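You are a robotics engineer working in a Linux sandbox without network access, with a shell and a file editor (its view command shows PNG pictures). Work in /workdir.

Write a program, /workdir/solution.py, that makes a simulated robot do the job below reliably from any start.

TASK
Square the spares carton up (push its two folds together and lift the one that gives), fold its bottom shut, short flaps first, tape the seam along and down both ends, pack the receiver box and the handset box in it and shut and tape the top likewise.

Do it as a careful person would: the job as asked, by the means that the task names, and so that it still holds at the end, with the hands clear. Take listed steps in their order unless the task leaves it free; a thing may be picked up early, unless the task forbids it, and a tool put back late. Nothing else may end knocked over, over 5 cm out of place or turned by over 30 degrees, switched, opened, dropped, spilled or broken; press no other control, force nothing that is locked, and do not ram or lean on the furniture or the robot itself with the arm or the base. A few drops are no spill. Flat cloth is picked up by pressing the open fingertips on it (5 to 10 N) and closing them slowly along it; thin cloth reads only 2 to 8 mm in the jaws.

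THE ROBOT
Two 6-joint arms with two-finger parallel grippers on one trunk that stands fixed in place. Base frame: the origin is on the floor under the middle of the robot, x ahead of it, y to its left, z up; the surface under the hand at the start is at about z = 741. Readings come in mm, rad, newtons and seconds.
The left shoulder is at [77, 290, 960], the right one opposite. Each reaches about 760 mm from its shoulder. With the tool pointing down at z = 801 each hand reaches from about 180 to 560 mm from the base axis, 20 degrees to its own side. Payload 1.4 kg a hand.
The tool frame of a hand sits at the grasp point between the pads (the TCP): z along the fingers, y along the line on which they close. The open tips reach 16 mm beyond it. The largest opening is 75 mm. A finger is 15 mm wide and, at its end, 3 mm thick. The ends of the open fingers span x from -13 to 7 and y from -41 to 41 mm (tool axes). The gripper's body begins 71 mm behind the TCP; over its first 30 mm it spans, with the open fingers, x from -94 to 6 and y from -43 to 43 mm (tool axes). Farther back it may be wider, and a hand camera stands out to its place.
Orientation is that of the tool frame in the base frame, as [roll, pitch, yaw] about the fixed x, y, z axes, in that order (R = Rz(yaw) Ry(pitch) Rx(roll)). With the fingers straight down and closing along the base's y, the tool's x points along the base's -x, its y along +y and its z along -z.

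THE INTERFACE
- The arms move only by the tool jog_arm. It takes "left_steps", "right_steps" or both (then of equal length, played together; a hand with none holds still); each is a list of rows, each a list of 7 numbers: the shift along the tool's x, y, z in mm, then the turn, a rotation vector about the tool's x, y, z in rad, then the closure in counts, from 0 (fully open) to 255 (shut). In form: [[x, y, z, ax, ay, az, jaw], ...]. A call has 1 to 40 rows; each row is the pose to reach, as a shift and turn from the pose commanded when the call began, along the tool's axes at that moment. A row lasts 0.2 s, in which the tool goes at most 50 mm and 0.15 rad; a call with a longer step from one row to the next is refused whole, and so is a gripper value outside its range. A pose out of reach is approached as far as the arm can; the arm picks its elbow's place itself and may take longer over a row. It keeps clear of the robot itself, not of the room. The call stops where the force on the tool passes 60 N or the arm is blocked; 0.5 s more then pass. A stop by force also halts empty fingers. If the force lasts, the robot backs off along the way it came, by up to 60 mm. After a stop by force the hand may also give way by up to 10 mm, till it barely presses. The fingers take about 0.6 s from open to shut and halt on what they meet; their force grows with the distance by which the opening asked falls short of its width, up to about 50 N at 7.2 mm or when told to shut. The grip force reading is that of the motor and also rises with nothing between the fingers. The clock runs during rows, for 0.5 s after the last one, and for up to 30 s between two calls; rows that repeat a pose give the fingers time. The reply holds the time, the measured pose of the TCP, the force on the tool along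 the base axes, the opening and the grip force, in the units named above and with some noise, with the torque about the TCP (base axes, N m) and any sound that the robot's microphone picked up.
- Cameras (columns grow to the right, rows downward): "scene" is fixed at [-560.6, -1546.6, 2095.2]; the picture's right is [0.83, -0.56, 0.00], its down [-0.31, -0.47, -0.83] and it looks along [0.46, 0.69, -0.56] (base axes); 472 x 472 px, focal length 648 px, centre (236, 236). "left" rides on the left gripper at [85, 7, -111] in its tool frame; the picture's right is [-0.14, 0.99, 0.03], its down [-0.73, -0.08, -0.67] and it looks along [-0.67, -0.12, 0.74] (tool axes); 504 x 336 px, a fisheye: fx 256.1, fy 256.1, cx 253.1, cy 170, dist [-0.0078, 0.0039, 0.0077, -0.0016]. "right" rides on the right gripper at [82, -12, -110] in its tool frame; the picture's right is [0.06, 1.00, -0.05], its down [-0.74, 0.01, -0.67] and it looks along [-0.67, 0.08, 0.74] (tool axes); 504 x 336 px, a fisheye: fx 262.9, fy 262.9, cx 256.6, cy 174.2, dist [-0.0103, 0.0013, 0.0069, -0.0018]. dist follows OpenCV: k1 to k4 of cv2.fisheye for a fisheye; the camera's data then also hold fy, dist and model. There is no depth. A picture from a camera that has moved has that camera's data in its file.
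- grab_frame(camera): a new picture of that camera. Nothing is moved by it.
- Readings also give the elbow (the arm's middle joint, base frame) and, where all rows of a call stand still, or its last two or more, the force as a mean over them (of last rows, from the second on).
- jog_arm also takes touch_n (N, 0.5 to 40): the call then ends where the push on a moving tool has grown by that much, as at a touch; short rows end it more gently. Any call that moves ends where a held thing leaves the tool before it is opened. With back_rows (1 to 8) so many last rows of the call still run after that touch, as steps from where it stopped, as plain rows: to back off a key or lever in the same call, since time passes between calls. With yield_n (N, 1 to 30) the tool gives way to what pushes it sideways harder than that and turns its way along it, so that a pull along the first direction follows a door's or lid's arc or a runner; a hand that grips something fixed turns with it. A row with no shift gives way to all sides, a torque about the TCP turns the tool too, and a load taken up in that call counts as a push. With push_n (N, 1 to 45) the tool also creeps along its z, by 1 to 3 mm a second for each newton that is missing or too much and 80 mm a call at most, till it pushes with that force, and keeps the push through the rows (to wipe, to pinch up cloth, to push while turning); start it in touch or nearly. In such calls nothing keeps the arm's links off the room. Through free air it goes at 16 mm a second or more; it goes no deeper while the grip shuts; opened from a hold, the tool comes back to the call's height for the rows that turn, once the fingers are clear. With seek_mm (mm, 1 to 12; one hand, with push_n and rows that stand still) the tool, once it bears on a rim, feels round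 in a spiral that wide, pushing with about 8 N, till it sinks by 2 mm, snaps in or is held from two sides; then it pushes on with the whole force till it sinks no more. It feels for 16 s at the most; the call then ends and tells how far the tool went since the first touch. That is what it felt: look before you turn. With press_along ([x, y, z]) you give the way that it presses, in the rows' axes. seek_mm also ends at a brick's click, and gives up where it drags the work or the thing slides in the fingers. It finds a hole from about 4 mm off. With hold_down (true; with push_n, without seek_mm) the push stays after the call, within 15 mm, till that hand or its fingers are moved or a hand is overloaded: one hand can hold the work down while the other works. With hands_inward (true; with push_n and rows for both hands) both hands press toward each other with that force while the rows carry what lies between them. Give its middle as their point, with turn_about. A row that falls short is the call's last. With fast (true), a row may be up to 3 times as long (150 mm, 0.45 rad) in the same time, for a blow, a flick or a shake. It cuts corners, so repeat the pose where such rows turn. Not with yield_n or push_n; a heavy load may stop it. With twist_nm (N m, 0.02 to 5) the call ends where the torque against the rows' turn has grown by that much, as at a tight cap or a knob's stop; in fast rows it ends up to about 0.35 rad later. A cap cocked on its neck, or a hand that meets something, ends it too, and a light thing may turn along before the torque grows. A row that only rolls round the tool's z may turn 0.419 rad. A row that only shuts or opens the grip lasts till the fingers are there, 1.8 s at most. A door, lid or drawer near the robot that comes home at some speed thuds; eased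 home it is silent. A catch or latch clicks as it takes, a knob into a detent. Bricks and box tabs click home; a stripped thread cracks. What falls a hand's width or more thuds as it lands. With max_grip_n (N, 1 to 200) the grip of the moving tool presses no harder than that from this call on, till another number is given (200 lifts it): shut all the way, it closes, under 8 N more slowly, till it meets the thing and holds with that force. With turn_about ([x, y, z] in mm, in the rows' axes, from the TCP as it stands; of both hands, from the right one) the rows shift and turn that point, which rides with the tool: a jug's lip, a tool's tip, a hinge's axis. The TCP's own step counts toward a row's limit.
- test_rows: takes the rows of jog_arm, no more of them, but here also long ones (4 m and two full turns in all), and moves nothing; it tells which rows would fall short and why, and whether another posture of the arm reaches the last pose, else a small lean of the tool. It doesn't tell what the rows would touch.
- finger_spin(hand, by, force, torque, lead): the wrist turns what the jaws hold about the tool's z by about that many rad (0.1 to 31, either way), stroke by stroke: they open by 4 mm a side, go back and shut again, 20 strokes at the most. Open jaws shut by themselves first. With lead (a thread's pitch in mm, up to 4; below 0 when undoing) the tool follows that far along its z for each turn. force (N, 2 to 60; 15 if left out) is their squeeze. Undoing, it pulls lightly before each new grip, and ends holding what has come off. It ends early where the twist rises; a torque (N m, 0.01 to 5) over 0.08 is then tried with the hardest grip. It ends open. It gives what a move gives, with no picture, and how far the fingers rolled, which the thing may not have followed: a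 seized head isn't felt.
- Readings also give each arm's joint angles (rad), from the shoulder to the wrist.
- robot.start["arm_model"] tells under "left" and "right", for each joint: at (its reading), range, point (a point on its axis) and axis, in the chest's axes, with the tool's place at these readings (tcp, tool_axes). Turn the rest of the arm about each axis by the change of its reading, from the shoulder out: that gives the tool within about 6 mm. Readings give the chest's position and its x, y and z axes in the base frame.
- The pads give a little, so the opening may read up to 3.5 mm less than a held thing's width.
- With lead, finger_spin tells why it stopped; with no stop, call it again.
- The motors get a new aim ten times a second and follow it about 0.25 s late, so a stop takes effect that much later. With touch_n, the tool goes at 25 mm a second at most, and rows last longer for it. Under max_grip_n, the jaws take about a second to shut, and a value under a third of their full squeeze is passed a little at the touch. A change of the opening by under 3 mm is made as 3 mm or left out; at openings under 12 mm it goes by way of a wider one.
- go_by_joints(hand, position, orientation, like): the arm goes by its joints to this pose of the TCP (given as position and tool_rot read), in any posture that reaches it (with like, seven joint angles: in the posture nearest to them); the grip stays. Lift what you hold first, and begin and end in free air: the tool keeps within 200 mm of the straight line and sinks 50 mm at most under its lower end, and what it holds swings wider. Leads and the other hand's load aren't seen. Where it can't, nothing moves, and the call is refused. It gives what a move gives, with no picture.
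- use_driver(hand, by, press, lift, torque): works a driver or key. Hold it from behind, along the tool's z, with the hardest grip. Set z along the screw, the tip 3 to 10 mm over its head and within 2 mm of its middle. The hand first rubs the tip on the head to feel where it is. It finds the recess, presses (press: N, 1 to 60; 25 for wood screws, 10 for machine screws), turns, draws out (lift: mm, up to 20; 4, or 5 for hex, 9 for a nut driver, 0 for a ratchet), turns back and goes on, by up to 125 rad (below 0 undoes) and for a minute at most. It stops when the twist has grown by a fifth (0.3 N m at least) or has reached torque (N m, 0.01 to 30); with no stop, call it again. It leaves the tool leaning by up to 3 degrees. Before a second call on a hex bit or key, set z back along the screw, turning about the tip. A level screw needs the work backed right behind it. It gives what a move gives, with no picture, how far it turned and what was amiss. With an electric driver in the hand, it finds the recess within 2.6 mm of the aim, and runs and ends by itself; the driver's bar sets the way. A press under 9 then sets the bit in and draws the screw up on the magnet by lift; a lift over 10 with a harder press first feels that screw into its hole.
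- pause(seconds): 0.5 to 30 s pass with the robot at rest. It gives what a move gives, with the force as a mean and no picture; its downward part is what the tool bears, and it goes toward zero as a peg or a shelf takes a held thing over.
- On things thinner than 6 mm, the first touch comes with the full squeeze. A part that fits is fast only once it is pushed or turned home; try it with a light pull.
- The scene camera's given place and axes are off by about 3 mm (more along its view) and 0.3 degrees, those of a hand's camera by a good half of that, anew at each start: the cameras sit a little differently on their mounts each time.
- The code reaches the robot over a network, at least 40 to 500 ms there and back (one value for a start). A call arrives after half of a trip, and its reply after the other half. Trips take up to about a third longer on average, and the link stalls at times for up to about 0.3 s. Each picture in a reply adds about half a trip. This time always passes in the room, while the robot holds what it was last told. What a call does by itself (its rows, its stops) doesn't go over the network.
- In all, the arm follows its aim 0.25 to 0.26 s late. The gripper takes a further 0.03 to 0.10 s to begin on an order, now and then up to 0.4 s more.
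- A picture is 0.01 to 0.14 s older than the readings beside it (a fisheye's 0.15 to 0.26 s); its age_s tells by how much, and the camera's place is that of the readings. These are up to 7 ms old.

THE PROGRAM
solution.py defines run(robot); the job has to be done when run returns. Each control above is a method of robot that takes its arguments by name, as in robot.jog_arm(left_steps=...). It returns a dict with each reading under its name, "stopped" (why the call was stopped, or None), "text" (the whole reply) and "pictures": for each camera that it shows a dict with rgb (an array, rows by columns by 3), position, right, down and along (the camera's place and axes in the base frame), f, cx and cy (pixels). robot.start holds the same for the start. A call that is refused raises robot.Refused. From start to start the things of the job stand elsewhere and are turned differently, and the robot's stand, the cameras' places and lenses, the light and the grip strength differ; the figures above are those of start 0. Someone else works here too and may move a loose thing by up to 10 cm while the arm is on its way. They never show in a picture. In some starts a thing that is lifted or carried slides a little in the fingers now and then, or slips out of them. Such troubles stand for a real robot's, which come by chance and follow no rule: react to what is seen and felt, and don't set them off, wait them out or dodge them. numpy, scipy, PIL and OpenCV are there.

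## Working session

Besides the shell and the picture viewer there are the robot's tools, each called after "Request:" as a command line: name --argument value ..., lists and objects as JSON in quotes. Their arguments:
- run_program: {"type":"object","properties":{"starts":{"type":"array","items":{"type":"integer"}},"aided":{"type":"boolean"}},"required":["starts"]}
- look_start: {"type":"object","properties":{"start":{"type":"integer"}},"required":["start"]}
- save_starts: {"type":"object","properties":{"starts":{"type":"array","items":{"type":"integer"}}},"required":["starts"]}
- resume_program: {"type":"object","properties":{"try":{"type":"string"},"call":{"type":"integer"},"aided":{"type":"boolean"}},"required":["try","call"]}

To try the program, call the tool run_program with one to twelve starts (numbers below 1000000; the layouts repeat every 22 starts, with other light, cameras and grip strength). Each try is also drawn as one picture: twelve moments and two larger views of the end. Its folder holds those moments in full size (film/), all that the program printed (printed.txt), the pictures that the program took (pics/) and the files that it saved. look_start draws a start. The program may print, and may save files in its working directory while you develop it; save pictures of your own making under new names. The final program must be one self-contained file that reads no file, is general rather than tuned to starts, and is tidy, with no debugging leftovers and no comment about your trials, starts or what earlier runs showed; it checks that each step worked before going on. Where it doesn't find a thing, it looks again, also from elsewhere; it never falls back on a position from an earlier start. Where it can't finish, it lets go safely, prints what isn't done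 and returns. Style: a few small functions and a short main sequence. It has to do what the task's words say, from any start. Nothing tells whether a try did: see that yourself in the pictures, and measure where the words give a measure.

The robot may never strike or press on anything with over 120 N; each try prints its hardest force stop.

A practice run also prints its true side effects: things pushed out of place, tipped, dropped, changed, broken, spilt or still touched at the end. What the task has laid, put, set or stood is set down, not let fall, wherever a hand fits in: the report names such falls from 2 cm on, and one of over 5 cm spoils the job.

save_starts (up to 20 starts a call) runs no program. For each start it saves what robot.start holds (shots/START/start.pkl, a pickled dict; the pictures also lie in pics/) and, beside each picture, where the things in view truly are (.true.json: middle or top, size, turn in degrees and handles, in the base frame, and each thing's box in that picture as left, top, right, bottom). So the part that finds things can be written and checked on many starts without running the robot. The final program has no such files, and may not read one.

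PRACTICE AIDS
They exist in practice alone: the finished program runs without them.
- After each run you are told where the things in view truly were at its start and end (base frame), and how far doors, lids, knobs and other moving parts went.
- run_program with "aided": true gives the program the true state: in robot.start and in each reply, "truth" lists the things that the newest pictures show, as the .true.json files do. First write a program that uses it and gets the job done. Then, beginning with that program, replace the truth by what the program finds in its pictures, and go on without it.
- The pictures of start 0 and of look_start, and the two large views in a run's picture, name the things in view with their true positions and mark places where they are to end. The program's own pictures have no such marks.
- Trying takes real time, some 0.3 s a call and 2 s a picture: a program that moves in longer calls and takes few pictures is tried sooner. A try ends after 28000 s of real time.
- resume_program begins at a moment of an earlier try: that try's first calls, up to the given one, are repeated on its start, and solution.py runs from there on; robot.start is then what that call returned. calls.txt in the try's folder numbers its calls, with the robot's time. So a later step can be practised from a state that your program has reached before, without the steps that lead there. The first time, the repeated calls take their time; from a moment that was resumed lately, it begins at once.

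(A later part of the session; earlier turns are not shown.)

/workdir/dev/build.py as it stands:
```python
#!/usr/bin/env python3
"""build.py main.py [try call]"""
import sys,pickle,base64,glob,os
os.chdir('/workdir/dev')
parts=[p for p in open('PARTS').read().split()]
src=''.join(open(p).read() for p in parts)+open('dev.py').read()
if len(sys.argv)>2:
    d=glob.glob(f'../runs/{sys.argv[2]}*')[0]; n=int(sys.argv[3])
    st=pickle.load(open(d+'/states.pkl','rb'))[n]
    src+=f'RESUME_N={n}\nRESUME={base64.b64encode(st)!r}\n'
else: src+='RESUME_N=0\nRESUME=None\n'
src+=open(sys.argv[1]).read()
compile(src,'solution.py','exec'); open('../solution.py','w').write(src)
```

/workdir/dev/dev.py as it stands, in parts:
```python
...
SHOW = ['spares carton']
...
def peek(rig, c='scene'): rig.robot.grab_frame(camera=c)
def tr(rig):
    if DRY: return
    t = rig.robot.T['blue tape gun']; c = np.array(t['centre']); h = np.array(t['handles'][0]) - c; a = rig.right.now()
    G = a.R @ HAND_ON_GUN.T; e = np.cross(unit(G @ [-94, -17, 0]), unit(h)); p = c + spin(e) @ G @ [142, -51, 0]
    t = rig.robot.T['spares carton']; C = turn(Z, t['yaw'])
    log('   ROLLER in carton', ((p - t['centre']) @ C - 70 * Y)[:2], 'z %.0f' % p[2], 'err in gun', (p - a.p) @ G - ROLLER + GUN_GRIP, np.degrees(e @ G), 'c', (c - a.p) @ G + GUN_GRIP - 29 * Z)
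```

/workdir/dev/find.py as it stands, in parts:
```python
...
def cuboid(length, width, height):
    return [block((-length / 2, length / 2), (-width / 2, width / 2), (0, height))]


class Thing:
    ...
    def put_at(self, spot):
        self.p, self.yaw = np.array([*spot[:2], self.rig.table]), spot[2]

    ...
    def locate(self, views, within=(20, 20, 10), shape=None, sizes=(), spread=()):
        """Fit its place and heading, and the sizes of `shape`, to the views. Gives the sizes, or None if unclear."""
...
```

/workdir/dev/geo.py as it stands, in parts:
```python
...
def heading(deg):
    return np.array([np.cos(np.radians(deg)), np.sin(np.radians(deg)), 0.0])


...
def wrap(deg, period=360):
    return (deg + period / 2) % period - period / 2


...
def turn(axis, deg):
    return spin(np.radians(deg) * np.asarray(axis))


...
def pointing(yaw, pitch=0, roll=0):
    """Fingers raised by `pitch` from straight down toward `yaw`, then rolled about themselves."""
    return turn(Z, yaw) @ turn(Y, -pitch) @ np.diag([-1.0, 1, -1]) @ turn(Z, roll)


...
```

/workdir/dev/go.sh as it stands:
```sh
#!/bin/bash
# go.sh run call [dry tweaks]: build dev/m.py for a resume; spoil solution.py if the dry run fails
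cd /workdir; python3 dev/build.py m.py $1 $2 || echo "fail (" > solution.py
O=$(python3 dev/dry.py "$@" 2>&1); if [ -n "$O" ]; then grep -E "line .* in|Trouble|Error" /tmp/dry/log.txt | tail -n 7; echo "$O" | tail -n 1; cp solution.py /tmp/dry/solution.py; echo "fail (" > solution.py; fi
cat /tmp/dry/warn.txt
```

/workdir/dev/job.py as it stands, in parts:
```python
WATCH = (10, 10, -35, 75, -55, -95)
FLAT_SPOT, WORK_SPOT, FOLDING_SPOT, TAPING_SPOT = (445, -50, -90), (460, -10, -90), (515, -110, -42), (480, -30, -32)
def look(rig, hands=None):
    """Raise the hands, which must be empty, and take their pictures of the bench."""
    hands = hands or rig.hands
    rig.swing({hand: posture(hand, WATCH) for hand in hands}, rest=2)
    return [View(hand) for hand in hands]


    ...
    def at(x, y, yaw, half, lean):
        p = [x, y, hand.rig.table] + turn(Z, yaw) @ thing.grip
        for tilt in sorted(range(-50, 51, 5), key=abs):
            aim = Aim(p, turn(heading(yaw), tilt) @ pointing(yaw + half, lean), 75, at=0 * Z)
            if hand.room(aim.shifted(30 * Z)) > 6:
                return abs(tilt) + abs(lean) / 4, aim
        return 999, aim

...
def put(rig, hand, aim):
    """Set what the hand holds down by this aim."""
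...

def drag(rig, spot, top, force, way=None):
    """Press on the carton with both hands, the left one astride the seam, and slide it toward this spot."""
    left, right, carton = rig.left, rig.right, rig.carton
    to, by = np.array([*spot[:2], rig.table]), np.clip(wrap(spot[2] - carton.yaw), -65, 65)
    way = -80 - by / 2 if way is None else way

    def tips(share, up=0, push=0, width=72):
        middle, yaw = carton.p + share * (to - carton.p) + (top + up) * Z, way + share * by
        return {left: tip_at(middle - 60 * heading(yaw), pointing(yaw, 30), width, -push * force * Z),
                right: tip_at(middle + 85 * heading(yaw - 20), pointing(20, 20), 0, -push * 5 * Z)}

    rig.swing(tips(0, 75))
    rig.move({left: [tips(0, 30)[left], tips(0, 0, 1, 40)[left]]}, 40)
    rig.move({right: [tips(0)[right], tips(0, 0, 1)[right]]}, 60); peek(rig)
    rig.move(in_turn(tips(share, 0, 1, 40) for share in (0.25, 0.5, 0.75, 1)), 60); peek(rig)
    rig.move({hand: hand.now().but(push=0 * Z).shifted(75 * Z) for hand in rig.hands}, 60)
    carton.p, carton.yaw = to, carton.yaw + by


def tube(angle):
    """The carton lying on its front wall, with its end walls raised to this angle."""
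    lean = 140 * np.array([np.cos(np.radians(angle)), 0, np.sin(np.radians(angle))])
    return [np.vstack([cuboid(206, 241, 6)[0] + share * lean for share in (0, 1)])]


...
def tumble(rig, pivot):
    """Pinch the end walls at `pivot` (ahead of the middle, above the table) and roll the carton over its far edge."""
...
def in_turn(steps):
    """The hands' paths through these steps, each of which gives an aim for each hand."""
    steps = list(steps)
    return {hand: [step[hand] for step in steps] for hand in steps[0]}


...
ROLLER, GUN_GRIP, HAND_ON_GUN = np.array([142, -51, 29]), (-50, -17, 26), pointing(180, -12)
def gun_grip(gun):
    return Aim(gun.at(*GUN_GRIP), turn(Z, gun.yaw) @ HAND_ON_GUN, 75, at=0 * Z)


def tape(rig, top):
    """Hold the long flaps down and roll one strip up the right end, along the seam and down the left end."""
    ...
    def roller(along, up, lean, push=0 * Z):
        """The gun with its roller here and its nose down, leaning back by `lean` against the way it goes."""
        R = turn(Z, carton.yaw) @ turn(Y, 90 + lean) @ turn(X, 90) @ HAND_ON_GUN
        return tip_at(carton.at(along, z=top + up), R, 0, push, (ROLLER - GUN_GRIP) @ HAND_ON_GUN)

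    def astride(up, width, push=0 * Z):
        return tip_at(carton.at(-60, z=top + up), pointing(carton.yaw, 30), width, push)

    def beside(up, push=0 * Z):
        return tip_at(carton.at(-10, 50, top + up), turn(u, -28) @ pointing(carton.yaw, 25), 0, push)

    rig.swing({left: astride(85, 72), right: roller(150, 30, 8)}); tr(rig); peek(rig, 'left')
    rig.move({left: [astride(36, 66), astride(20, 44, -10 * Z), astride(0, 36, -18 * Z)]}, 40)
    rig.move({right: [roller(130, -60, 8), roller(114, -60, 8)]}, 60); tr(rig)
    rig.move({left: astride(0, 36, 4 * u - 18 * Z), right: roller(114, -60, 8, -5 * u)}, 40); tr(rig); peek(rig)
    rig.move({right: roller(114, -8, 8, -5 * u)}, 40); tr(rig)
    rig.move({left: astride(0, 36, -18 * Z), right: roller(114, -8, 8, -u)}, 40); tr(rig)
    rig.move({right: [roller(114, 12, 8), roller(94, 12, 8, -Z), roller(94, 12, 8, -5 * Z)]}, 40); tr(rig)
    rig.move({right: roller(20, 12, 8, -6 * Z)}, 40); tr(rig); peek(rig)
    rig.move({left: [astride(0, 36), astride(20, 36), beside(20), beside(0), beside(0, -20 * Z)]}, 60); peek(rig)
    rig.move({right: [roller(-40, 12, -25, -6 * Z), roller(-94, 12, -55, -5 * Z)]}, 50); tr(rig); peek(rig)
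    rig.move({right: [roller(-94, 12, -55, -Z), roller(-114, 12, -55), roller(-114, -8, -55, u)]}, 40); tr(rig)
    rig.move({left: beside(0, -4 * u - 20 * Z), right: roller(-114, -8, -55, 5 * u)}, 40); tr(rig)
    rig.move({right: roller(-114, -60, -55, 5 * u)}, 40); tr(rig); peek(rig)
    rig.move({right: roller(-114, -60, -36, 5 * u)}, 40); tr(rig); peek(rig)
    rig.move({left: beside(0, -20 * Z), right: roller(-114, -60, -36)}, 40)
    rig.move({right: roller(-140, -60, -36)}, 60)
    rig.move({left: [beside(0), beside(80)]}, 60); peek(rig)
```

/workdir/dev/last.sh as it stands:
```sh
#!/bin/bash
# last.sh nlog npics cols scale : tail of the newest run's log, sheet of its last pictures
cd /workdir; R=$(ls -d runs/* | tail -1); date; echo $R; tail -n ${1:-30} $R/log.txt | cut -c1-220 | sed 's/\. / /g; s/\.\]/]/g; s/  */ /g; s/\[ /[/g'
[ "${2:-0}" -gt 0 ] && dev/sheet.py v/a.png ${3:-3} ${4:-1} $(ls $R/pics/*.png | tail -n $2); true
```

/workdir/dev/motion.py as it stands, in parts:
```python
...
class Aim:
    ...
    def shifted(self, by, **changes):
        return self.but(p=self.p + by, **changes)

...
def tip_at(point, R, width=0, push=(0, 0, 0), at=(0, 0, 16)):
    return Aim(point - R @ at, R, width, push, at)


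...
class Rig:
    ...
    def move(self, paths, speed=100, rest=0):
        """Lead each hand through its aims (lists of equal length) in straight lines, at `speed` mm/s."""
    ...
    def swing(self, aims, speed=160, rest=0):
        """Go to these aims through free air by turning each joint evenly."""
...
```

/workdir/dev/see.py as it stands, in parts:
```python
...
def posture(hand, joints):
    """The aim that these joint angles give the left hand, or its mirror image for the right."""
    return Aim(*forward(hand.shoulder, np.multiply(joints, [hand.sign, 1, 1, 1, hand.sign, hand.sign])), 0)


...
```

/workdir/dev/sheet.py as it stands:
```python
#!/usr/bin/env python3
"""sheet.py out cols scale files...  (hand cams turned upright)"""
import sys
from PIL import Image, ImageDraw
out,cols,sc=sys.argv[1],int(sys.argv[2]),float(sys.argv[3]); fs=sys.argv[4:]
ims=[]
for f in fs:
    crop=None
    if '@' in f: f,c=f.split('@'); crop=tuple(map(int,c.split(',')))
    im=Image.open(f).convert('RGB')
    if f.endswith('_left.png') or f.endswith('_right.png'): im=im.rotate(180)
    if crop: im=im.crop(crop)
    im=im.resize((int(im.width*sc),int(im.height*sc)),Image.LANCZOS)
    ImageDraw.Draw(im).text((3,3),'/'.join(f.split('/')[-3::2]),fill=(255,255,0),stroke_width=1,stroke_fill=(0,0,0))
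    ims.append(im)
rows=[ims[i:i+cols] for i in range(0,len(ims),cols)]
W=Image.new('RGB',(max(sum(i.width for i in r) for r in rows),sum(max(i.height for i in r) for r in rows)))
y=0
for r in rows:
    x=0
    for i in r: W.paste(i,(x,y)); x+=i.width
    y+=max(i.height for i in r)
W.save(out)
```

```bash
cd /workdir && dev/last.sh 120 9 3 1
```

```text
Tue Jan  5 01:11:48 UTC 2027
runs/071_start18
#157 jog_ 379.9 R [549 -591 892] e [-0.4 0.7 -4.3] [0 0 -0] w75 f [-0.3 0.5 0.9]
 bB=46 lB=86 spa[445, -101, 856]y-32t90 blu[558, -539, 764]y61t0
#158 grab right
 SEEN tape gun [551.3 -540.5] 59.8 err [-6.7 -1.5] -1.2 clarity 0.84
#159 jog_ 382.6 R [541 -592 762] e [0.6 -4 7.4] [-1 -1 -0] w75 f [-0.1 0 -1.4]
 bB=46 lB=86 spa[445, -101, 856]y-32t90 blu[559, -539, 764]y61t0
#160 jog_ 384.6 R [541 -592 762] e [-3.7 -3.2 10 ] [-1 0 -0] w22 f [1.1 -0.5 -2.7]
 bB=46 lB=86 spa[445, -101, 856]y-32t90 blu[560, -538, 768]y60t10
#161 jog_ 386.3 R [541 -592 852] e [-1.8 -4.1 3.5] [-1 0 -0] w22 f [0.7 0.6 -0.8]
 bB=46 lB=86 spa[445, -101, 856]y-32t90 blu[561, -538, 848]y60t12
#162 jog_ 387.8 R [476 -601 852] e [-1.6 -1 -1.2] [-0 1 0] w22 f [0.5 0.6 0.3]
 bB=46 lB=86 spa[445, -101, 856]y-32t90 blu[499, -544, 847]y57t1
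#163 jog_ 389.4 R [476 -601 762] e [1.2 -4.4 4.7] [-1 -0 0] w22 f [0.4 0.2 -1.2]
 bB=46 lB=86 spa[445, -101, 856]y-32t90 blu[504, -547, 764]y57t1
#164 jog_ 390.7 R [476 -601 762] e [0.3 -1.7 -1.2] [-0 -0 0] w75 f [-0.3 0.4 0.7]
 bB=46 lB=86 spa[445, -101, 856]y-32t90 blu[504, -547, 764]y57t0
#165 jog_ 392.8 R [476 -601 892] e [0.1 -1.3 1.5] [-0 -0 0] w75 f [0.1 0 -0.4]
#166 jog_ 400.3 R [476 -601 892] e [-0.5 0.7 -4.6] [0 0 -0] w75 f [-0.9 0.1 1.3]
#167 grab right
 SEEN tape gun [496.8 -546.6] 56.4 err [-7.2 0.4] -0.6 clarity 0.66
#168 jog_ 403.1 R [483 -598 762] e [0.5 1.2 -0.4] [0 -0 -0] w75 f [-0.8 0.1 0.4]
#169 jog_ 405.1 R [483 -598 762] e [-0.8 2.3 -6.9] [1 0 0] w22 f [-1.2 -0.4 1.9]
 bB=46 lB=86 spa[445, -101, 856]y-32t90 blu[503, -546, 764]y57t0
#170 jog_ 406.8 R [483 -598 852] e [1.9 -1 6.9] [-0 -1 0] w22 f [0.1 0.4 -1.5]
 bB=46 lB=86 spa[445, -101, 856]y-32t90 blu[504, -547, 866]y56t3
#171 grab scene
 bB=46 lB=86 spa[445, -101, 856]y-32t90
 ROLLER in carton [339.9 -276.1] z 865 err in gun [4.3 0.6 1.9] [-0.1 0.5 1 ] c [3.4 -2 3 ]
#172 jog_ 409.1 R [423 -538 952] e [-0.9 1.8 -2.5] [0 0 0] w22 f [-0.3 -0.3 0.9]
 ROLLER in carton [257.2 -260 ] z 955 err in gun [0.7 -3 2 ] [-0.1 0.8 0.9] c [-0.1 -5.2 3.9]
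#173 jog_ 415.9 L [435 -8 995] e [-0.2 0.1 0.1] [0 0 -0] w72 f [0.1 -0.1 -0.1] R [612 -120 940] e [-0.1 1.1 2 ] [0 -0 0] w22 f [0.1 0.1 -0.2]
 bB=46 fB=46 lB=86 lW=90 rB=88 spa[445, -101, 856]y-32t90
 ROLLER in carton [147.7 0.9] z 947 err in gun [-4.6 -4.1 2.5] [-0.2 1.3 0 ] c [-4.6 -4.2 5.6]
#174 grab left
 bB=46 fB=46 lB=86 lW=90 rB=88 rW=90 spa[445, -101, 856]y-32t90
#175 jog_ 421.8 L [435 -8 910] e [-2.9 0.7 1.8] [0 0 -0] w37 f [0.5 -0.6 -19 ]
 bB=90 fB=90 lB=90 lW=90 rB=90 rW=90 spa[444, -101, 856]y-32t90
#176 jog_ 424.5 R [582 -101 850] e [-1.1 -0.1 -5.4] [-0 1 0] w22 f [-0.3 -0.7 0.9]
 ROLLER in carton [117.1 0.6] z 849 err in gun [-4.9 0.6 2.1] [-0.2 1.1 0.5] c [-5.3 -0.7 4.6]
#177 jog_ 427.4 L [435 -8 910] e [-0.8 -0.1 3.4] [-0 -0 -0] w37 f [4 -2.6 -19.2] R [582 -101 850] e [-1.6 1.8 -4.5] [0 0 -0] w22 f [-4.9 1.2 0.9]
 ROLLER in carton [116.9 1.9] z 849 err in gun [-3.6 2.1 2.1] [-0.2 1.2 1 ] c [-4.4 -0.4 4.9]
#178 grab scene
#179 jog_ 429.7 R [582 -101 902] e [-2.1 0.3 -5.3] [-0 1 -0] w22 f [-4.3 2.3 1 ] TEXT heard: rip
 ROLLER in carton [115 -2.1] z 901 err in gun [-3.9 -0.3 4.6] [-0.1 0.6 0.6] c [-4.4 -1.7 5.9]
#180 jog_ 432.1 L [435 -8 910] e [-2.6 0.3 1.8] [0 0 -0] w37 f [0.6 -0.4 -19 ] R [582 -101 902] e [-3.3 0.5 -3.1] [-0 1 -0] w22 f [-0.5 0.7 0.6]
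 ROLLER in carton [115.7 1.3] z 902 err in gun [-3.7 1.6 0.8] [-0.3 1.4 1 ] c [-4.6 -0.9 4.1]
#181 jog_ 435.0 R [565 -90 922] e [8 -11 -14.2] [-2 -0 -2] w22 f [-0.8 0.6 -2.6]
 bB=90 fB=90 lB=90 lW=90 rB=90 rW=90 spa[444, -102, 856]y-32t90
 ROLLER in carton [112.2 -1.9] z 911 err in gun [-3.9 3.1 1 ] [-0.3 1.7 1.4] c [-5 -0.3 5.1]
#182 jog_ 437.7 R [502 -50 922] e [68.5 -57.1 -29.8] [-8 -8 -8] w22 f [-5.1 2.3 0.3]
 bB=90 fB=90 lB=90 lW=90 rB=90 rW=90 spa[443, -102, 856]y-32t90
 ROLLER in carton [117.8 -12.1] z 893 err in gun [0.2 7.2 4.1] [-0.2 1.1 1.5] c [-1.1 3.4 6.7]
#183 grab scene
#184 jog_ 446.0 L [504 8 910] e [-3.3 0.6 1.3] [-0 0 -0] w0 f [0.3 0.1 -20.6] TEXT heard: rip
 bB=90 fB=53 lB=90 lW=87 rB=90 rW=87 spa[393, -2, 856]y-59t90
#185 grab scene
#186 jog_ 453.5 R [406 11 922] e [3.4 -77.9 -15.9] [-10 0 -9] w22 f [0.4 5.6 -4.2]
 bB=90 fB=53 lB=90 lW=87 rB=90 rW=87 spa[393, 54, 856]y-79t90
 ROLLER in carton [131.3 -82.7] z 906 err in gun [4.1 0.6 9.8] [-0.1 0.4 1 ] c [3.2 -2 10.7]
#187 grab scene
#188 jog_ 456.6 R [389 21 902] e [2.4 -4.6 7.1] [1 -1 -2] w22 f [4.3 0.6 -2.8] TEXT heard: snap
 bB=90 fB=53 lB=90 lW=87 rB=90 rW=87 spa[395, 54, 856]y-79t90
 ROLLER in carton [43.8 -91.5] z 910 err in gun [-2.7 0.1 13.1] [0.1 -0.3 1 ] c [-3.6 -2.4 12.3]
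#189 jog_ 458.3 L [504 8 910] e [-5 16.4 0.1] [1 2 1] w0 f [-1.8 -1 -22.4] R [389 21 902] e [8.2 -33.9 8.6] [-2 -2 -6] w22 f [8.3 0.9 -4.3]
 ROLLER in carton [72.8 -92 ] z 912 err in gun [-2.4 -0.5 13.2] [0.1 -0.4 0.9] c [-3.1 -2.7 12.3]
#190 jog_ 460.4 R [389 21 850] e [23 -26.2 53.4] [1 -8 -7] w22 f [10.2 1.4 -10.9]
 bB=90 fB=53 fT=-10 lB=90 lW=87 rB=90 rW=87 spa[408, 56, 855]y-79t90
 ROLLER in carton [74.4 -94.2] z 907 err in gun [-3.1 5 21.1] [0.5 -3 1.4] c [-4.2 1.5 14.2]
#191 grab scene
#192 jog_ 463.5 R [389 21 850] e [40.3 -17.2 55.6] [2 -9 -6] w22 f [6.6 2 -9.3]
 bB=90 fB=56 fT=-10 lB=90 lW=87 rB=90 rW=87 spa[420, 57, 855]y-79t91
 ROLLER in carton [73.4 -92.9] z 909 err in gun [-4.9 4.7 28.9] [1 -5.5 0.8] c [-5.1 2.8 16.2]
#193 grab scene
#194 jog_ 465.6 L [504 8 910] e [19.5 18.7 -1.9] [3 -4 2] w0 f [-2.6 -3.4 -20.1] R [389 21 850] e [8.7 6 22.8] [2 -2 -1] w22 f [5 2.4 -5.6]
 bB=90 fB=53 fT=-5 lB=90 lW=87 rB=90 rW=87 spa[419, 56, 856]y-79t91
#195 jog_ 466.9 R [367 35 850] e [-0.5 3.6 0.7] [0 0 0] w22 f [0.1 -0.2 0.1]
#196 jog_ 470.9 L [504 8 990] e [0.5 1.1 1.9] [-0 0 -0] w0 f [0.9 -0.6 -0.7]
 bB=53 fB=53 lB=89 lW=87 rB=89 rW=87 spa[392, 38, 856]y-82t90
#197 grab scene
```

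View /workdir/v/a.png

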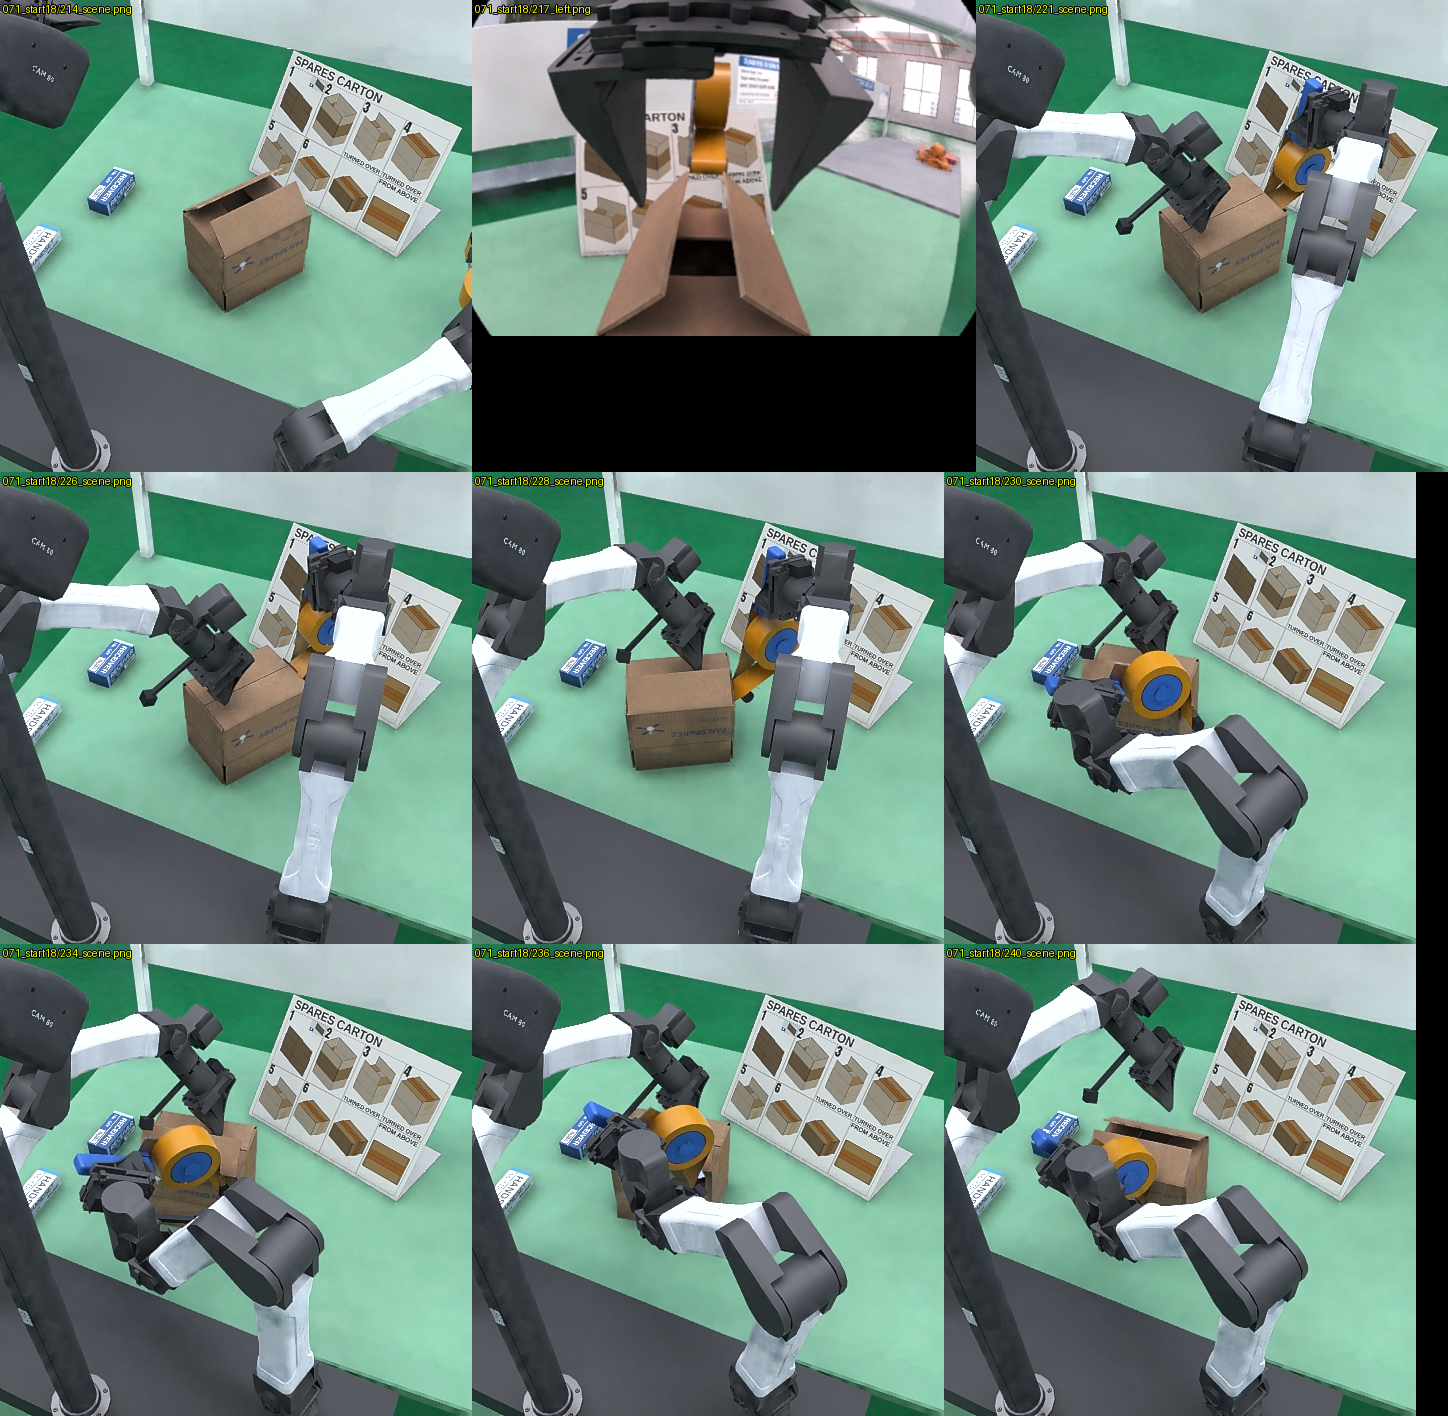

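```bash
cd /workdir && python3 - <<'E'
s=open('dev/job.py').read()
i=s.index("    rig.swing({left: astride(85, 72), right: roller(150")
s=s[:i]+'''    rig.swing({left: astride(85, 72), right: roller(150, 30, 8)})
    rig.move({left: [astride(36, 66), astride(20, 44, -10 * Z), astride(0, 36, -18 * Z)]}, 40)
    rig.move({right: [roller(130, -60, 8), roller(115, -60, 8)]}, 60)
    rig.move({left: astride(0, 36, 4 * u - 18 * Z), right: roller(115, -60, 8, -5 * u)}, 40)
    rig.move({right: roller(115, -6, 8, -5 * u)}, 40); tr(rig)
    rig.move({left: astride(0, 36, -18 * Z), right: roller(120, -6, 8)}, 40)
    rig.move({right: [roller(120, 25, 8), roller(90, 25, 8), roller(90, 12, 8)]}, 40); tr(rig)
    rig.move({right: roller(90, 12, 8, -6 * Z)}, 40); tr(rig)
    rig.move({right: roller(20, 12, 8, -6 * Z)}, 40); tr(rig); peek(rig)
    rig.move({left: [astride(0, 36), astride(20, 36), beside(20), beside(0), beside(0, -20 * Z)]}, 60); peek(rig)
    rig.move({right: roller(-40, 12, -25, -6 * Z)}, 50); tr(rig)
    rig.move({right: roller(-92, 12, -55, -5 * Z)}, 50); tr(rig); peek(rig)
    rig.move({right: [roller(-92, 16, -55), roller(-128, 16, -55), roller(-128, -10, -55), roller(-115, -10, -55)]}, 40); tr(rig)
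    rig.move({left: beside(0, -4 * u - 20 * Z), right: roller(-115, -10, -55, 5 * u)}, 40); tr(rig)
    rig.move({right: roller(-115, -60, -55, 5 * u)}, 40); tr(rig); peek(rig)
    rig.move({right: roller(-115, -60, -36, 5 * u)}, 40); tr(rig); peek(rig)
    rig.move({left: beside(0, -20 * Z), right: roller(-115, -60, -36)}, 40)
    rig.move({right: roller(-140, -60, -36)}, 60)
    rig.move({left: [beside(0), beside(80)]}, 60); peek(rig)
'''
open('dev/job.py','w').write(s)
E
cat > dev/m.py <<'E'
def main(rig):
    L,Rh,c,g=rig.left,rig.right,rig.carton,rig.gun
    tape(rig,174)
E
dev/go.sh 071 173
```

```text
EASED 2 left tape:rig.move({left: [beside(0), beside(80)]}, 60); pee
```

Request:
resume_program --try "071_start18" --call 173 --aided true

```text
start 18: the program ran to its end; ended at 477 s after 25 calls; force stops 0; side effects: sp gun is still touched; picture: runs/072_start18/film.png
truly, at the start (base frame, mm): spares carton middle [400.0, -87.0, 737.0], turned -86.0 degrees; receiver box middle [541.0, 118.0, 754.0], turned 78.0 degrees; spares carton inside top [355.0, -90.0, 808.0], turned -86.0 degrees; handset box middle [370.0, 162.0, 751.0], turned 178.0 degrees; spares carton back wall middle [408.0, -227.0, 745.0], turned to 178.0 degrees (shut 90.0, open 0.0); spares carton back bottom flap middle [322.0, -232.0, 745.0], turned to 0.0 degrees (shut 90.0, open 0.0); spares carton front bottom flap middle [314.0, -93.0, 737.0], turned to 0.0 degrees (shut 90.0, open 0.0); spares carton left wall middle [398.0, -57.0, 743.0], turned to 2.0 degrees (shut 90.0, open 0.0); spares carton left bottom flap middle [316.0, -62.0, 743.0], turned to 0.0 degrees (shut 90.0, open 0.0); spares carton back top flap middle [494.0, -222.0, 745.0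], turned to 0.0 degrees (shut 90.0, open 0.0); spares carton front top flap middle [486.0, -82.0, 737.0], turned to 0.0 degrees (shut 90.0, open 0.0); spares carton left top flap middle [480.0, -52.0, 743.0], turned to 0.0 degrees (shut 90.0, open 0.0); carton leaflet middle [798.0, -151.0, 868.0], turned -107.0 degrees
truly, at the end (base frame, mm): spares carton middle [446.0, -103.0, 856.0], turned -31.0 degrees; receiver box middle [556.0, 333.0, 754.0], turned 180.0 degrees; spares carton inside top [482.0, -41.0, 901.0], turned -31.0 degrees; handset box middle [324.0, 389.0, 751.0], turned -179.0 degrees; blue tape gun middle [324.0, 50.0, 989.0], turned -31.0 degrees; spares carton back bottom flap middle [501.0, -10.0, 907.0], turned to 90.3 degrees (shut 90.0, open 0.0); spares carton left bottom flap middle [425.0, -8.0, 903.0], turned to 90.0 degrees (shut 90.0, open 0.0); spares carton front bottom flap middle [464.0, -73.0, 907.0], turned to 90.3 degrees (shut 90.0, open 0.0); spares carton right bottom flap middle [539.0, -75.0, 903.0], turned to 90.0 degrees (shut 90.0, open 0.0); spares carton back wall middle [519.0, 20.0, 856.0], turned to 90.1 degrees (shut 90.0, open 0.0); spares carton left wall middle [395.0, 11.0, 856.0], turned to 89.9 degrees (shut 90.0, open 0.0); spares carton back top flap middle [519.0, 21.0, 770.0], turned to -0.3 degrees (shut 90.0, open 0.0); spares carton left top flap middle [395.0, 10.0, 774.0], turned to 0.9 degrees (shut 90.0, open 0.0); spares carton right top flap middle [570.0, -93.0, 774.0], turned to 0.0 degrees (shut 90.0, open 0.0); spares carton front top flap middle [446.0, -103.0, 770.0], turned to 1.0 degrees (shut 90.0, open 0.0); carton leaflet middle [798.0, -151.0, 868.0], turned -107.0 degrees
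truly, parts that move: spares carton back wall turns from 90 (shut) to 0 (open) degrees: 178 at the start, 90.1 to 178 on the way, 90.1 at the end; spares carton back bottom flap turns from 90 (shut) to 0 (open) degrees: 0 at the start, 0 to 90.3 on the way, 90.3 at the end; spares carton front bottom flap turns from 90 (shut) to 0 (open) degrees: 0 at the start, 0 to 90.4 on the way, 90.3 at the end; spares carton left wall turns from 90 (shut) to 0 (open) degrees: 2 at the start, 2 to 89.9 on the way, 89.9 at the end; spares carton left bottom flap turns from 90 (shut) to 0 (open) degrees: 0 at the start, 0 to 90.1 on the way, 90 at the end; spares carton back top flap turns from 90 (shut) to 0 (open) degrees: 0 at the start, -0.3 to 1.5 on the way, -0.3 at the end; spares carton front top flap turns from 90 (shut) to 0 (open) degrees: 0 at the start, 0 to 1.2 on the way, 1 at the end; spares carton left top flap turns from 90 (shut) to 0 (open) degrees: 0 at the start, 0 to 0.9 on the way, 0.9 at the end
```

```bash
cd /workdir && dev/last.sh 120 6 3 1
```

```text
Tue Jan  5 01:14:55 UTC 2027
runs/072_start18
#174 jog_ 417.4 L [435 -8 995] e [-0.2 -0 -0 ] [0 0 -0] w72 f [0.1 -0.1 -0 ] R [612 -120 940] e [1 1.5 5.3] [0 -1 0] w22 f [-0 0.1 -0.7]
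 bB=46 fB=46 lB=86 lW=90 rB=88 spa[445, -101, 856]y-32t90
#175 jog_ 423.1 L [435 -8 910] e [-3.4 1.3 1.8] [1 0 -0] w37 f [1 -0.9 -19.3]
 bB=90 fB=90 lB=90 lW=90 rB=90 spa[443, -101, 856]y-32t90
#176 jog_ 425.7 R [583 -101 850] e [-1.6 -0.2 -5.3] [-0 1 0] w22 f [-0.1 -0.5 0.9]
#177 jog_ 428.6 L [435 -8 910] e [-1 0.7 3.4] [0 0 -0] w37 f [4.1 -2.7 -19.4] R [583 -101 850] e [-3.1 2.6 -4 ] [0 1 -0] w22 f [-4.8 1.2 0.8]
 bB=90 fB=90 lB=90 lW=90 rB=90 spa[443, -102, 856]y-32t90
#178 jog_ 430.9 R [583 -101 904] e [-3 1.5 -5.1] [0 1 -0] w22 f [-4.6 1.7 0.9] TEXT heard: rip
 ROLLER in carton [115.7 1.3] z 902 err in gun [-3.6 0.6 3.1] [-0.2 1.2 0.9] c [-4.3 -1.5 5.9]
#179 jog_ 433.8 L [435 -8 910] e [-3.5 0.5 1.5] [0 0 -0] w37 f [0.7 -0.5 -19 ] R [587 -104 904] e [-4 1.6 1.2] [0 1 1] w22 f [0.7 0.7 -0.1]
#180 jog_ 436.5 R [561 -88 922] e [-2 -0.1 -4.4] [0 1 0] w22 f [-0.2 -0.6 0.6]
 ROLLER in carton [91.9 1.4] z 921 err in gun [-3.8 0.1 2.3] [-0.2 1.1 0.7] c [-4.4 -1.7 4.9]
#181 jog_ 438.4 R [561 -88 922] e [0.7 0.3 -5.4] [0 0 -0] w22 f [-0.7 -1.4 -5 ] TEXT heard: rip
 ROLLER in carton [93.9 3.1] z 920 err in gun [-3.2 0.1 2.3] [-0.2 1.3 0.9] c [-3.9 -2.2 5.3]
#182 jog_ 440.8 R [502 -50 922] e [8.7 -5.8 -4.3] [-1 -1 -1] w22 f [-0.6 0.4 -5.1] TEXT heard: rip
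 ROLLER in carton [35.6 0.9] z 920 err in gun [-2.3 2.1 4 ] [-0.2 1.1 1 ] c [-3.1 -0.3 6.6]
#183 grab scene
#184 jog_ 449.2 L [504 8 910] e [-0.2 0.4 1 ] [-0 -0 -0] w0 f [-0 0.2 -20.4]
#185 grab scene
#186 jog_ 453.8 R [452 -18 922] e [0.7 -4.5 -2.7] [-0 0 -1] w22 f [-0.2 0.2 -5.9] TEXT heard: rip, rip
 ROLLER in carton [-33.3 -4.4] z 920 err in gun [-0.1 1.1 6.4] [-0.2 1.4 0.6] c [-0.7 -0.5 9.6]
#187 jog_ 457.5 R [408 9 922] e [0.4 -5.2 -2.3] [-1 -0 -1] w22 f [0.2 0.4 -5.2] TEXT heard: rip, rip
 ROLLER in carton [-85.8 -6 ] z 920 err in gun [0.3 -0 7.6] [-0.2 1.2 0.9] c [-0.4 -2.2 10.4]
#188 grab scene
#189 jog_ 462.0 R [388 22 900] e [-2.3 2.4 -3.2] [1 1 0] w22 f [0.6 -0.2 -0 ]
 ROLLER in carton [-115.5 1.7] z 897 err in gun [-0.1 -0.2 5 ] [-0.3 1.9 0.7] c [-0.6 -1.9 9.4]
#190 jog_ 463.9 L [504 8 910] e [-1.1 -0.4 0.6] [-0 -0 -0] w0 f [-3.5 2.6 -20.1] R [388 22 900] e [-1.7 2.3 -2.3] [1 0 0] w22 f [4.8 -3 -0.2] TEXT heard: rip
 ROLLER in carton [-115.8 3.3] z 897 err in gun [-0.8 -0.8 3.8] [-0.4 2.3 0.5] c [-1.2 -2.1 9 ]
#191 jog_ 465.9 R [388 22 850] e [-1.3 4 -0.1] [1 0 0] w22 f [5.1 -2.9 -0.5] TEXT heard: rip
 ROLLER in carton [-115.2 3.7] z 851 err in gun [-0.3 0.8 4.9] [-0.3 1.7 0.6] c [-0.8 -0.7 8.8]
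#192 grab scene
#193 jog_ 469.2 R [388 22 850] e [-3.9 1.3 -1.8] [0 0 0] w22 f [5.5 -2.3 -1.1] TEXT heard: snap
 bB=90 fB=90 lB=90 lW=90 rB=90 spa[446, -103, 856]y-31t90
 ROLLER in carton [-118.7 1.2] z 849 err in gun [-1.3 -0.1 5 ] [-0.3 1.8 0.3] c [-1.5 -0.9 9.2]
#194 grab scene
#195 jog_ 471.3 L [504 8 910] e [0.2 -0.7 1.8] [-1 -0 -0] w0 f [0.1 0.3 -20.4] R [388 22 850] e [-3.7 1.4 -1.6] [0 1 0] w22 f [1.2 0.3 -0.6]
#196 jog_ 472.5 R [367 35 850] e [-4.1 -2.4 -6.1] [-0 1 -0] w22 f [0.7 0.2 0 ]
#197 jog_ 476.7 L [504 8 990] e [-0.7 1.6 1.4] [-1 0 -0] w0 f [0.2 0 -0.7]
#198 grab scene
```

View /workdir/v/a.png

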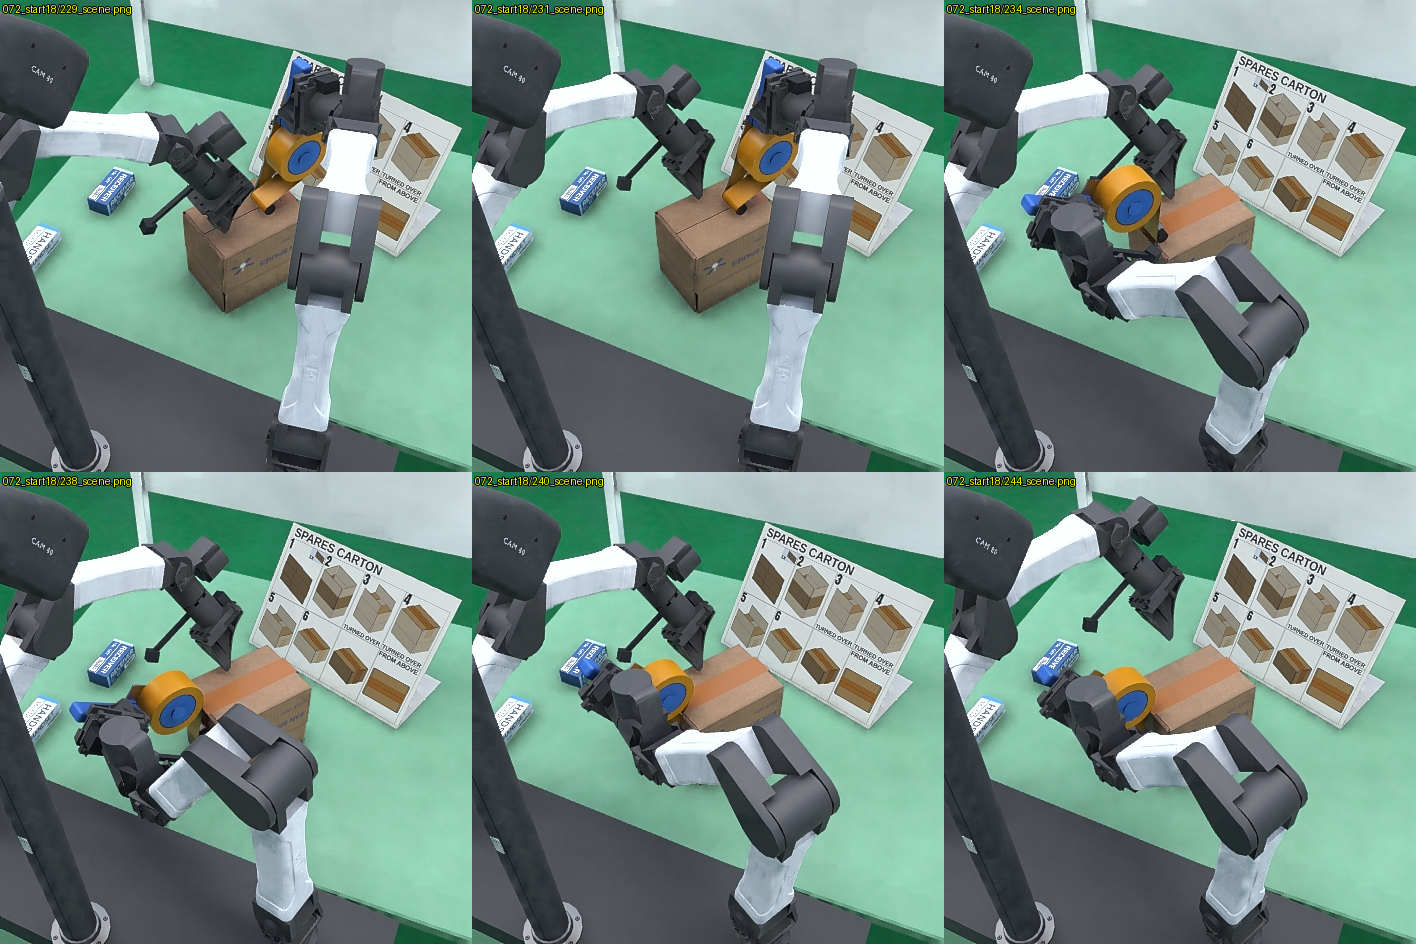

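```bash
cd /workdir && python3 - <<'E'
s=open('dev/job.py').read()
i,j=s.index("def drag"),s.index("def tube")
s=s[:i]+'''def drag(rig, spot, top):
    """Press on the carton with both hands and slide it to this spot, turning it by 60 degrees at most."""
    carton = rig.carton
    start, by = carton.p, np.clip(wrap(spot[2] - carton.yaw), -60, 60)
    carton.put_at((*spot[:2], carton.yaw + by))

    def tips(share, up=0, force=0):
        middle = start + share * (carton.p - start) + (top + up) * Z
        return {hand: tip_at(middle + 75 * heading(90 * hand.sign + (share - 0.5) * by), pointing(-35 * hand.sign, 25),
                             0, -force * Z) for hand in rig.hands}

    rig.swing(tips(0, 60))
    rig.move(in_turn([tips(0), *(tips(share, 0, 5) for share in (0, 0.25, 0.5, 0.75, 1)), tips(1), tips(1, 60)]), 60)


'''+s[j:]
s=s.replace("    rig.move({left: [beside(0), beside(80)]}, 60); peek(rig)\n","    rig.move({left: [beside(0), beside(80)]}, 60)\n    rig.swing({left: posture(left, WATCH)})\n    rig.move({right: [roller(-140, 60, -36), roller(150, 60, 8)]})\n")
open('dev/job.py','w').write(s)
E
cat > dev/m.py <<'E'
def main(rig):
    L,Rh,c,g=rig.left,rig.right,rig.carton,rig.gun
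    def roller(along, up, lean, push=0 * Z):
        R = turn(Z, c.yaw) @ turn(Y, 90 + lean) @ turn(X, 90) @ HAND_ON_GUN
        return tip_at(c.at(along, z=174 + up), R, 0, push, (ROLLER - GUN_GRIP) @ HAND_ON_GUN)
    rig.swing({L: posture(L, WATCH)})
    rig.move({Rh: [roller(-140, 60, -36), roller(150, 60, 8)]})
    rig.swing({Rh:gun_grip(g).shifted([-60,60,190],width=0)}); SHOW.append('blue tape gun')
    put(rig,Rh,gun_grip(g)); SHOW.pop()
    c.solids=cuboid(206,146,174); c.locate(look(rig),(60,60,25))
    drag(rig,WORK_SPOT,174)
    c.locate(look(rig),(60,60,25))
    rig.swing({h:tip_at(c.at(-170*h.sign,0,230),pointing(-80*h.sign,55),75) for h in rig.hands},rest=2); peek(rig,'left'); peek(rig,'right')
    tumble(rig,(-52,118)); peek(rig)
    c.locate(look(rig),(60,60,25))
    tumble(rig,(-8,62)); peek(rig)
    c.locate(look(rig),(60,60,25))
E
dev/go.sh 072 197
```

```text
EASED 4 right main:rig.move({Rh: [roller(-140, 60, -36), roller(150, 
EASED 2 right put:rig.swing({hand: aim.shifted(90 * Z)})
EASED 6 right put:rig.move({hand: hand.aim.shifted(130 * Z)})
```

Request:
resume_program --try "072_start18" --call 197 --aided true

```text
start 18: the program ran to its end; ended at 585 s after 40 calls; force stops 0; side effects: none; picture: runs/073_start18/film.png
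truly, at the start (base frame, mm): spares carton middle [400.0, -87.0, 737.0], turned -86.0 degrees; receiver box middle [541.0, 118.0, 754.0], turned 78.0 degrees; spares carton inside top [355.0, -90.0, 808.0], turned -86.0 degrees; handset box middle [370.0, 162.0, 751.0], turned 178.0 degrees; spares carton back wall middle [408.0, -227.0, 745.0], turned to 178.0 degrees (shut 90.0, open 0.0); spares carton back bottom flap middle [322.0, -232.0, 745.0], turned to 0.0 degrees (shut 90.0, open 0.0); spares carton front bottom flap middle [314.0, -93.0, 737.0], turned to 0.0 degrees (shut 90.0, open 0.0); spares carton left wall middle [398.0, -57.0, 743.0], turned to 2.0 degrees (shut 90.0, open 0.0); spares carton left bottom flap middle [316.0, -62.0, 743.0], turned to 0.0 degrees (shut 90.0, open 0.0); spares carton back top flap middle [494.0, -222.0, 745.0], turned to 0.0 degrees (shut 90.0, open 0.0); spares carton front top flap middle [486.0, -82.0, 737.0], turned to 0.0 degrees (shut 90.0, open 0.0); spares carton left top flap middle [480.0, -52.0, 743.0], turned to 0.0 degrees (shut 90.0, open 0.0); carton leaflet middle [798.0, -151.0, 868.0], turned -107.0 degrees
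truly, at the end (base frame, mm): spares carton middle [431.0, -12.0, 880.0], turned -90.0 degrees; receiver box middle [556.0, 333.0, 754.0], turned 180.0 degrees; handset box middle [324.0, 389.0, 751.0], turned -179.0 degrees
truly, parts that move: spares carton back wall turns from 90 (shut) to 0 (open) degrees: 178 at the start, 90.1 to 178 on the way, 90.1 at the end; spares carton back bottom flap turns from 90 (shut) to 0 (open) degrees: 0 at the start, 0 to 90.3 on the way, 90.3 at the end; spares carton front bottom flap turns from 90 (shut) to 0 (open) degrees: 0 at the start, 0 to 90.4 on the way, 90.3 at the end; spares carton left wall turns from 90 (shut) to 0 (open) degrees: 2 at the start, 2 to 89.9 on the way, 89.9 at the end; spares carton left bottom flap turns from 90 (shut) to 0 (open) degrees: 0 at the start, 0 to 90.1 on the way, 90 at the end; spares carton back top flap turns from 90 (shut) to 0 (open) degrees: 0 at the start, -0.3 to 1.5 on the way, 1.2 at the end; spares carton front top flap turns from 90 (shut) to 0 (open) degrees: 0 at the start, 0 to 1.2 on the way, 0.5 at the end; spares carton left top flap turns from 90 (shut) to 0 (open) degrees: 0 at the start, 0 to 0.9 on the way, 0.9 at the end
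```

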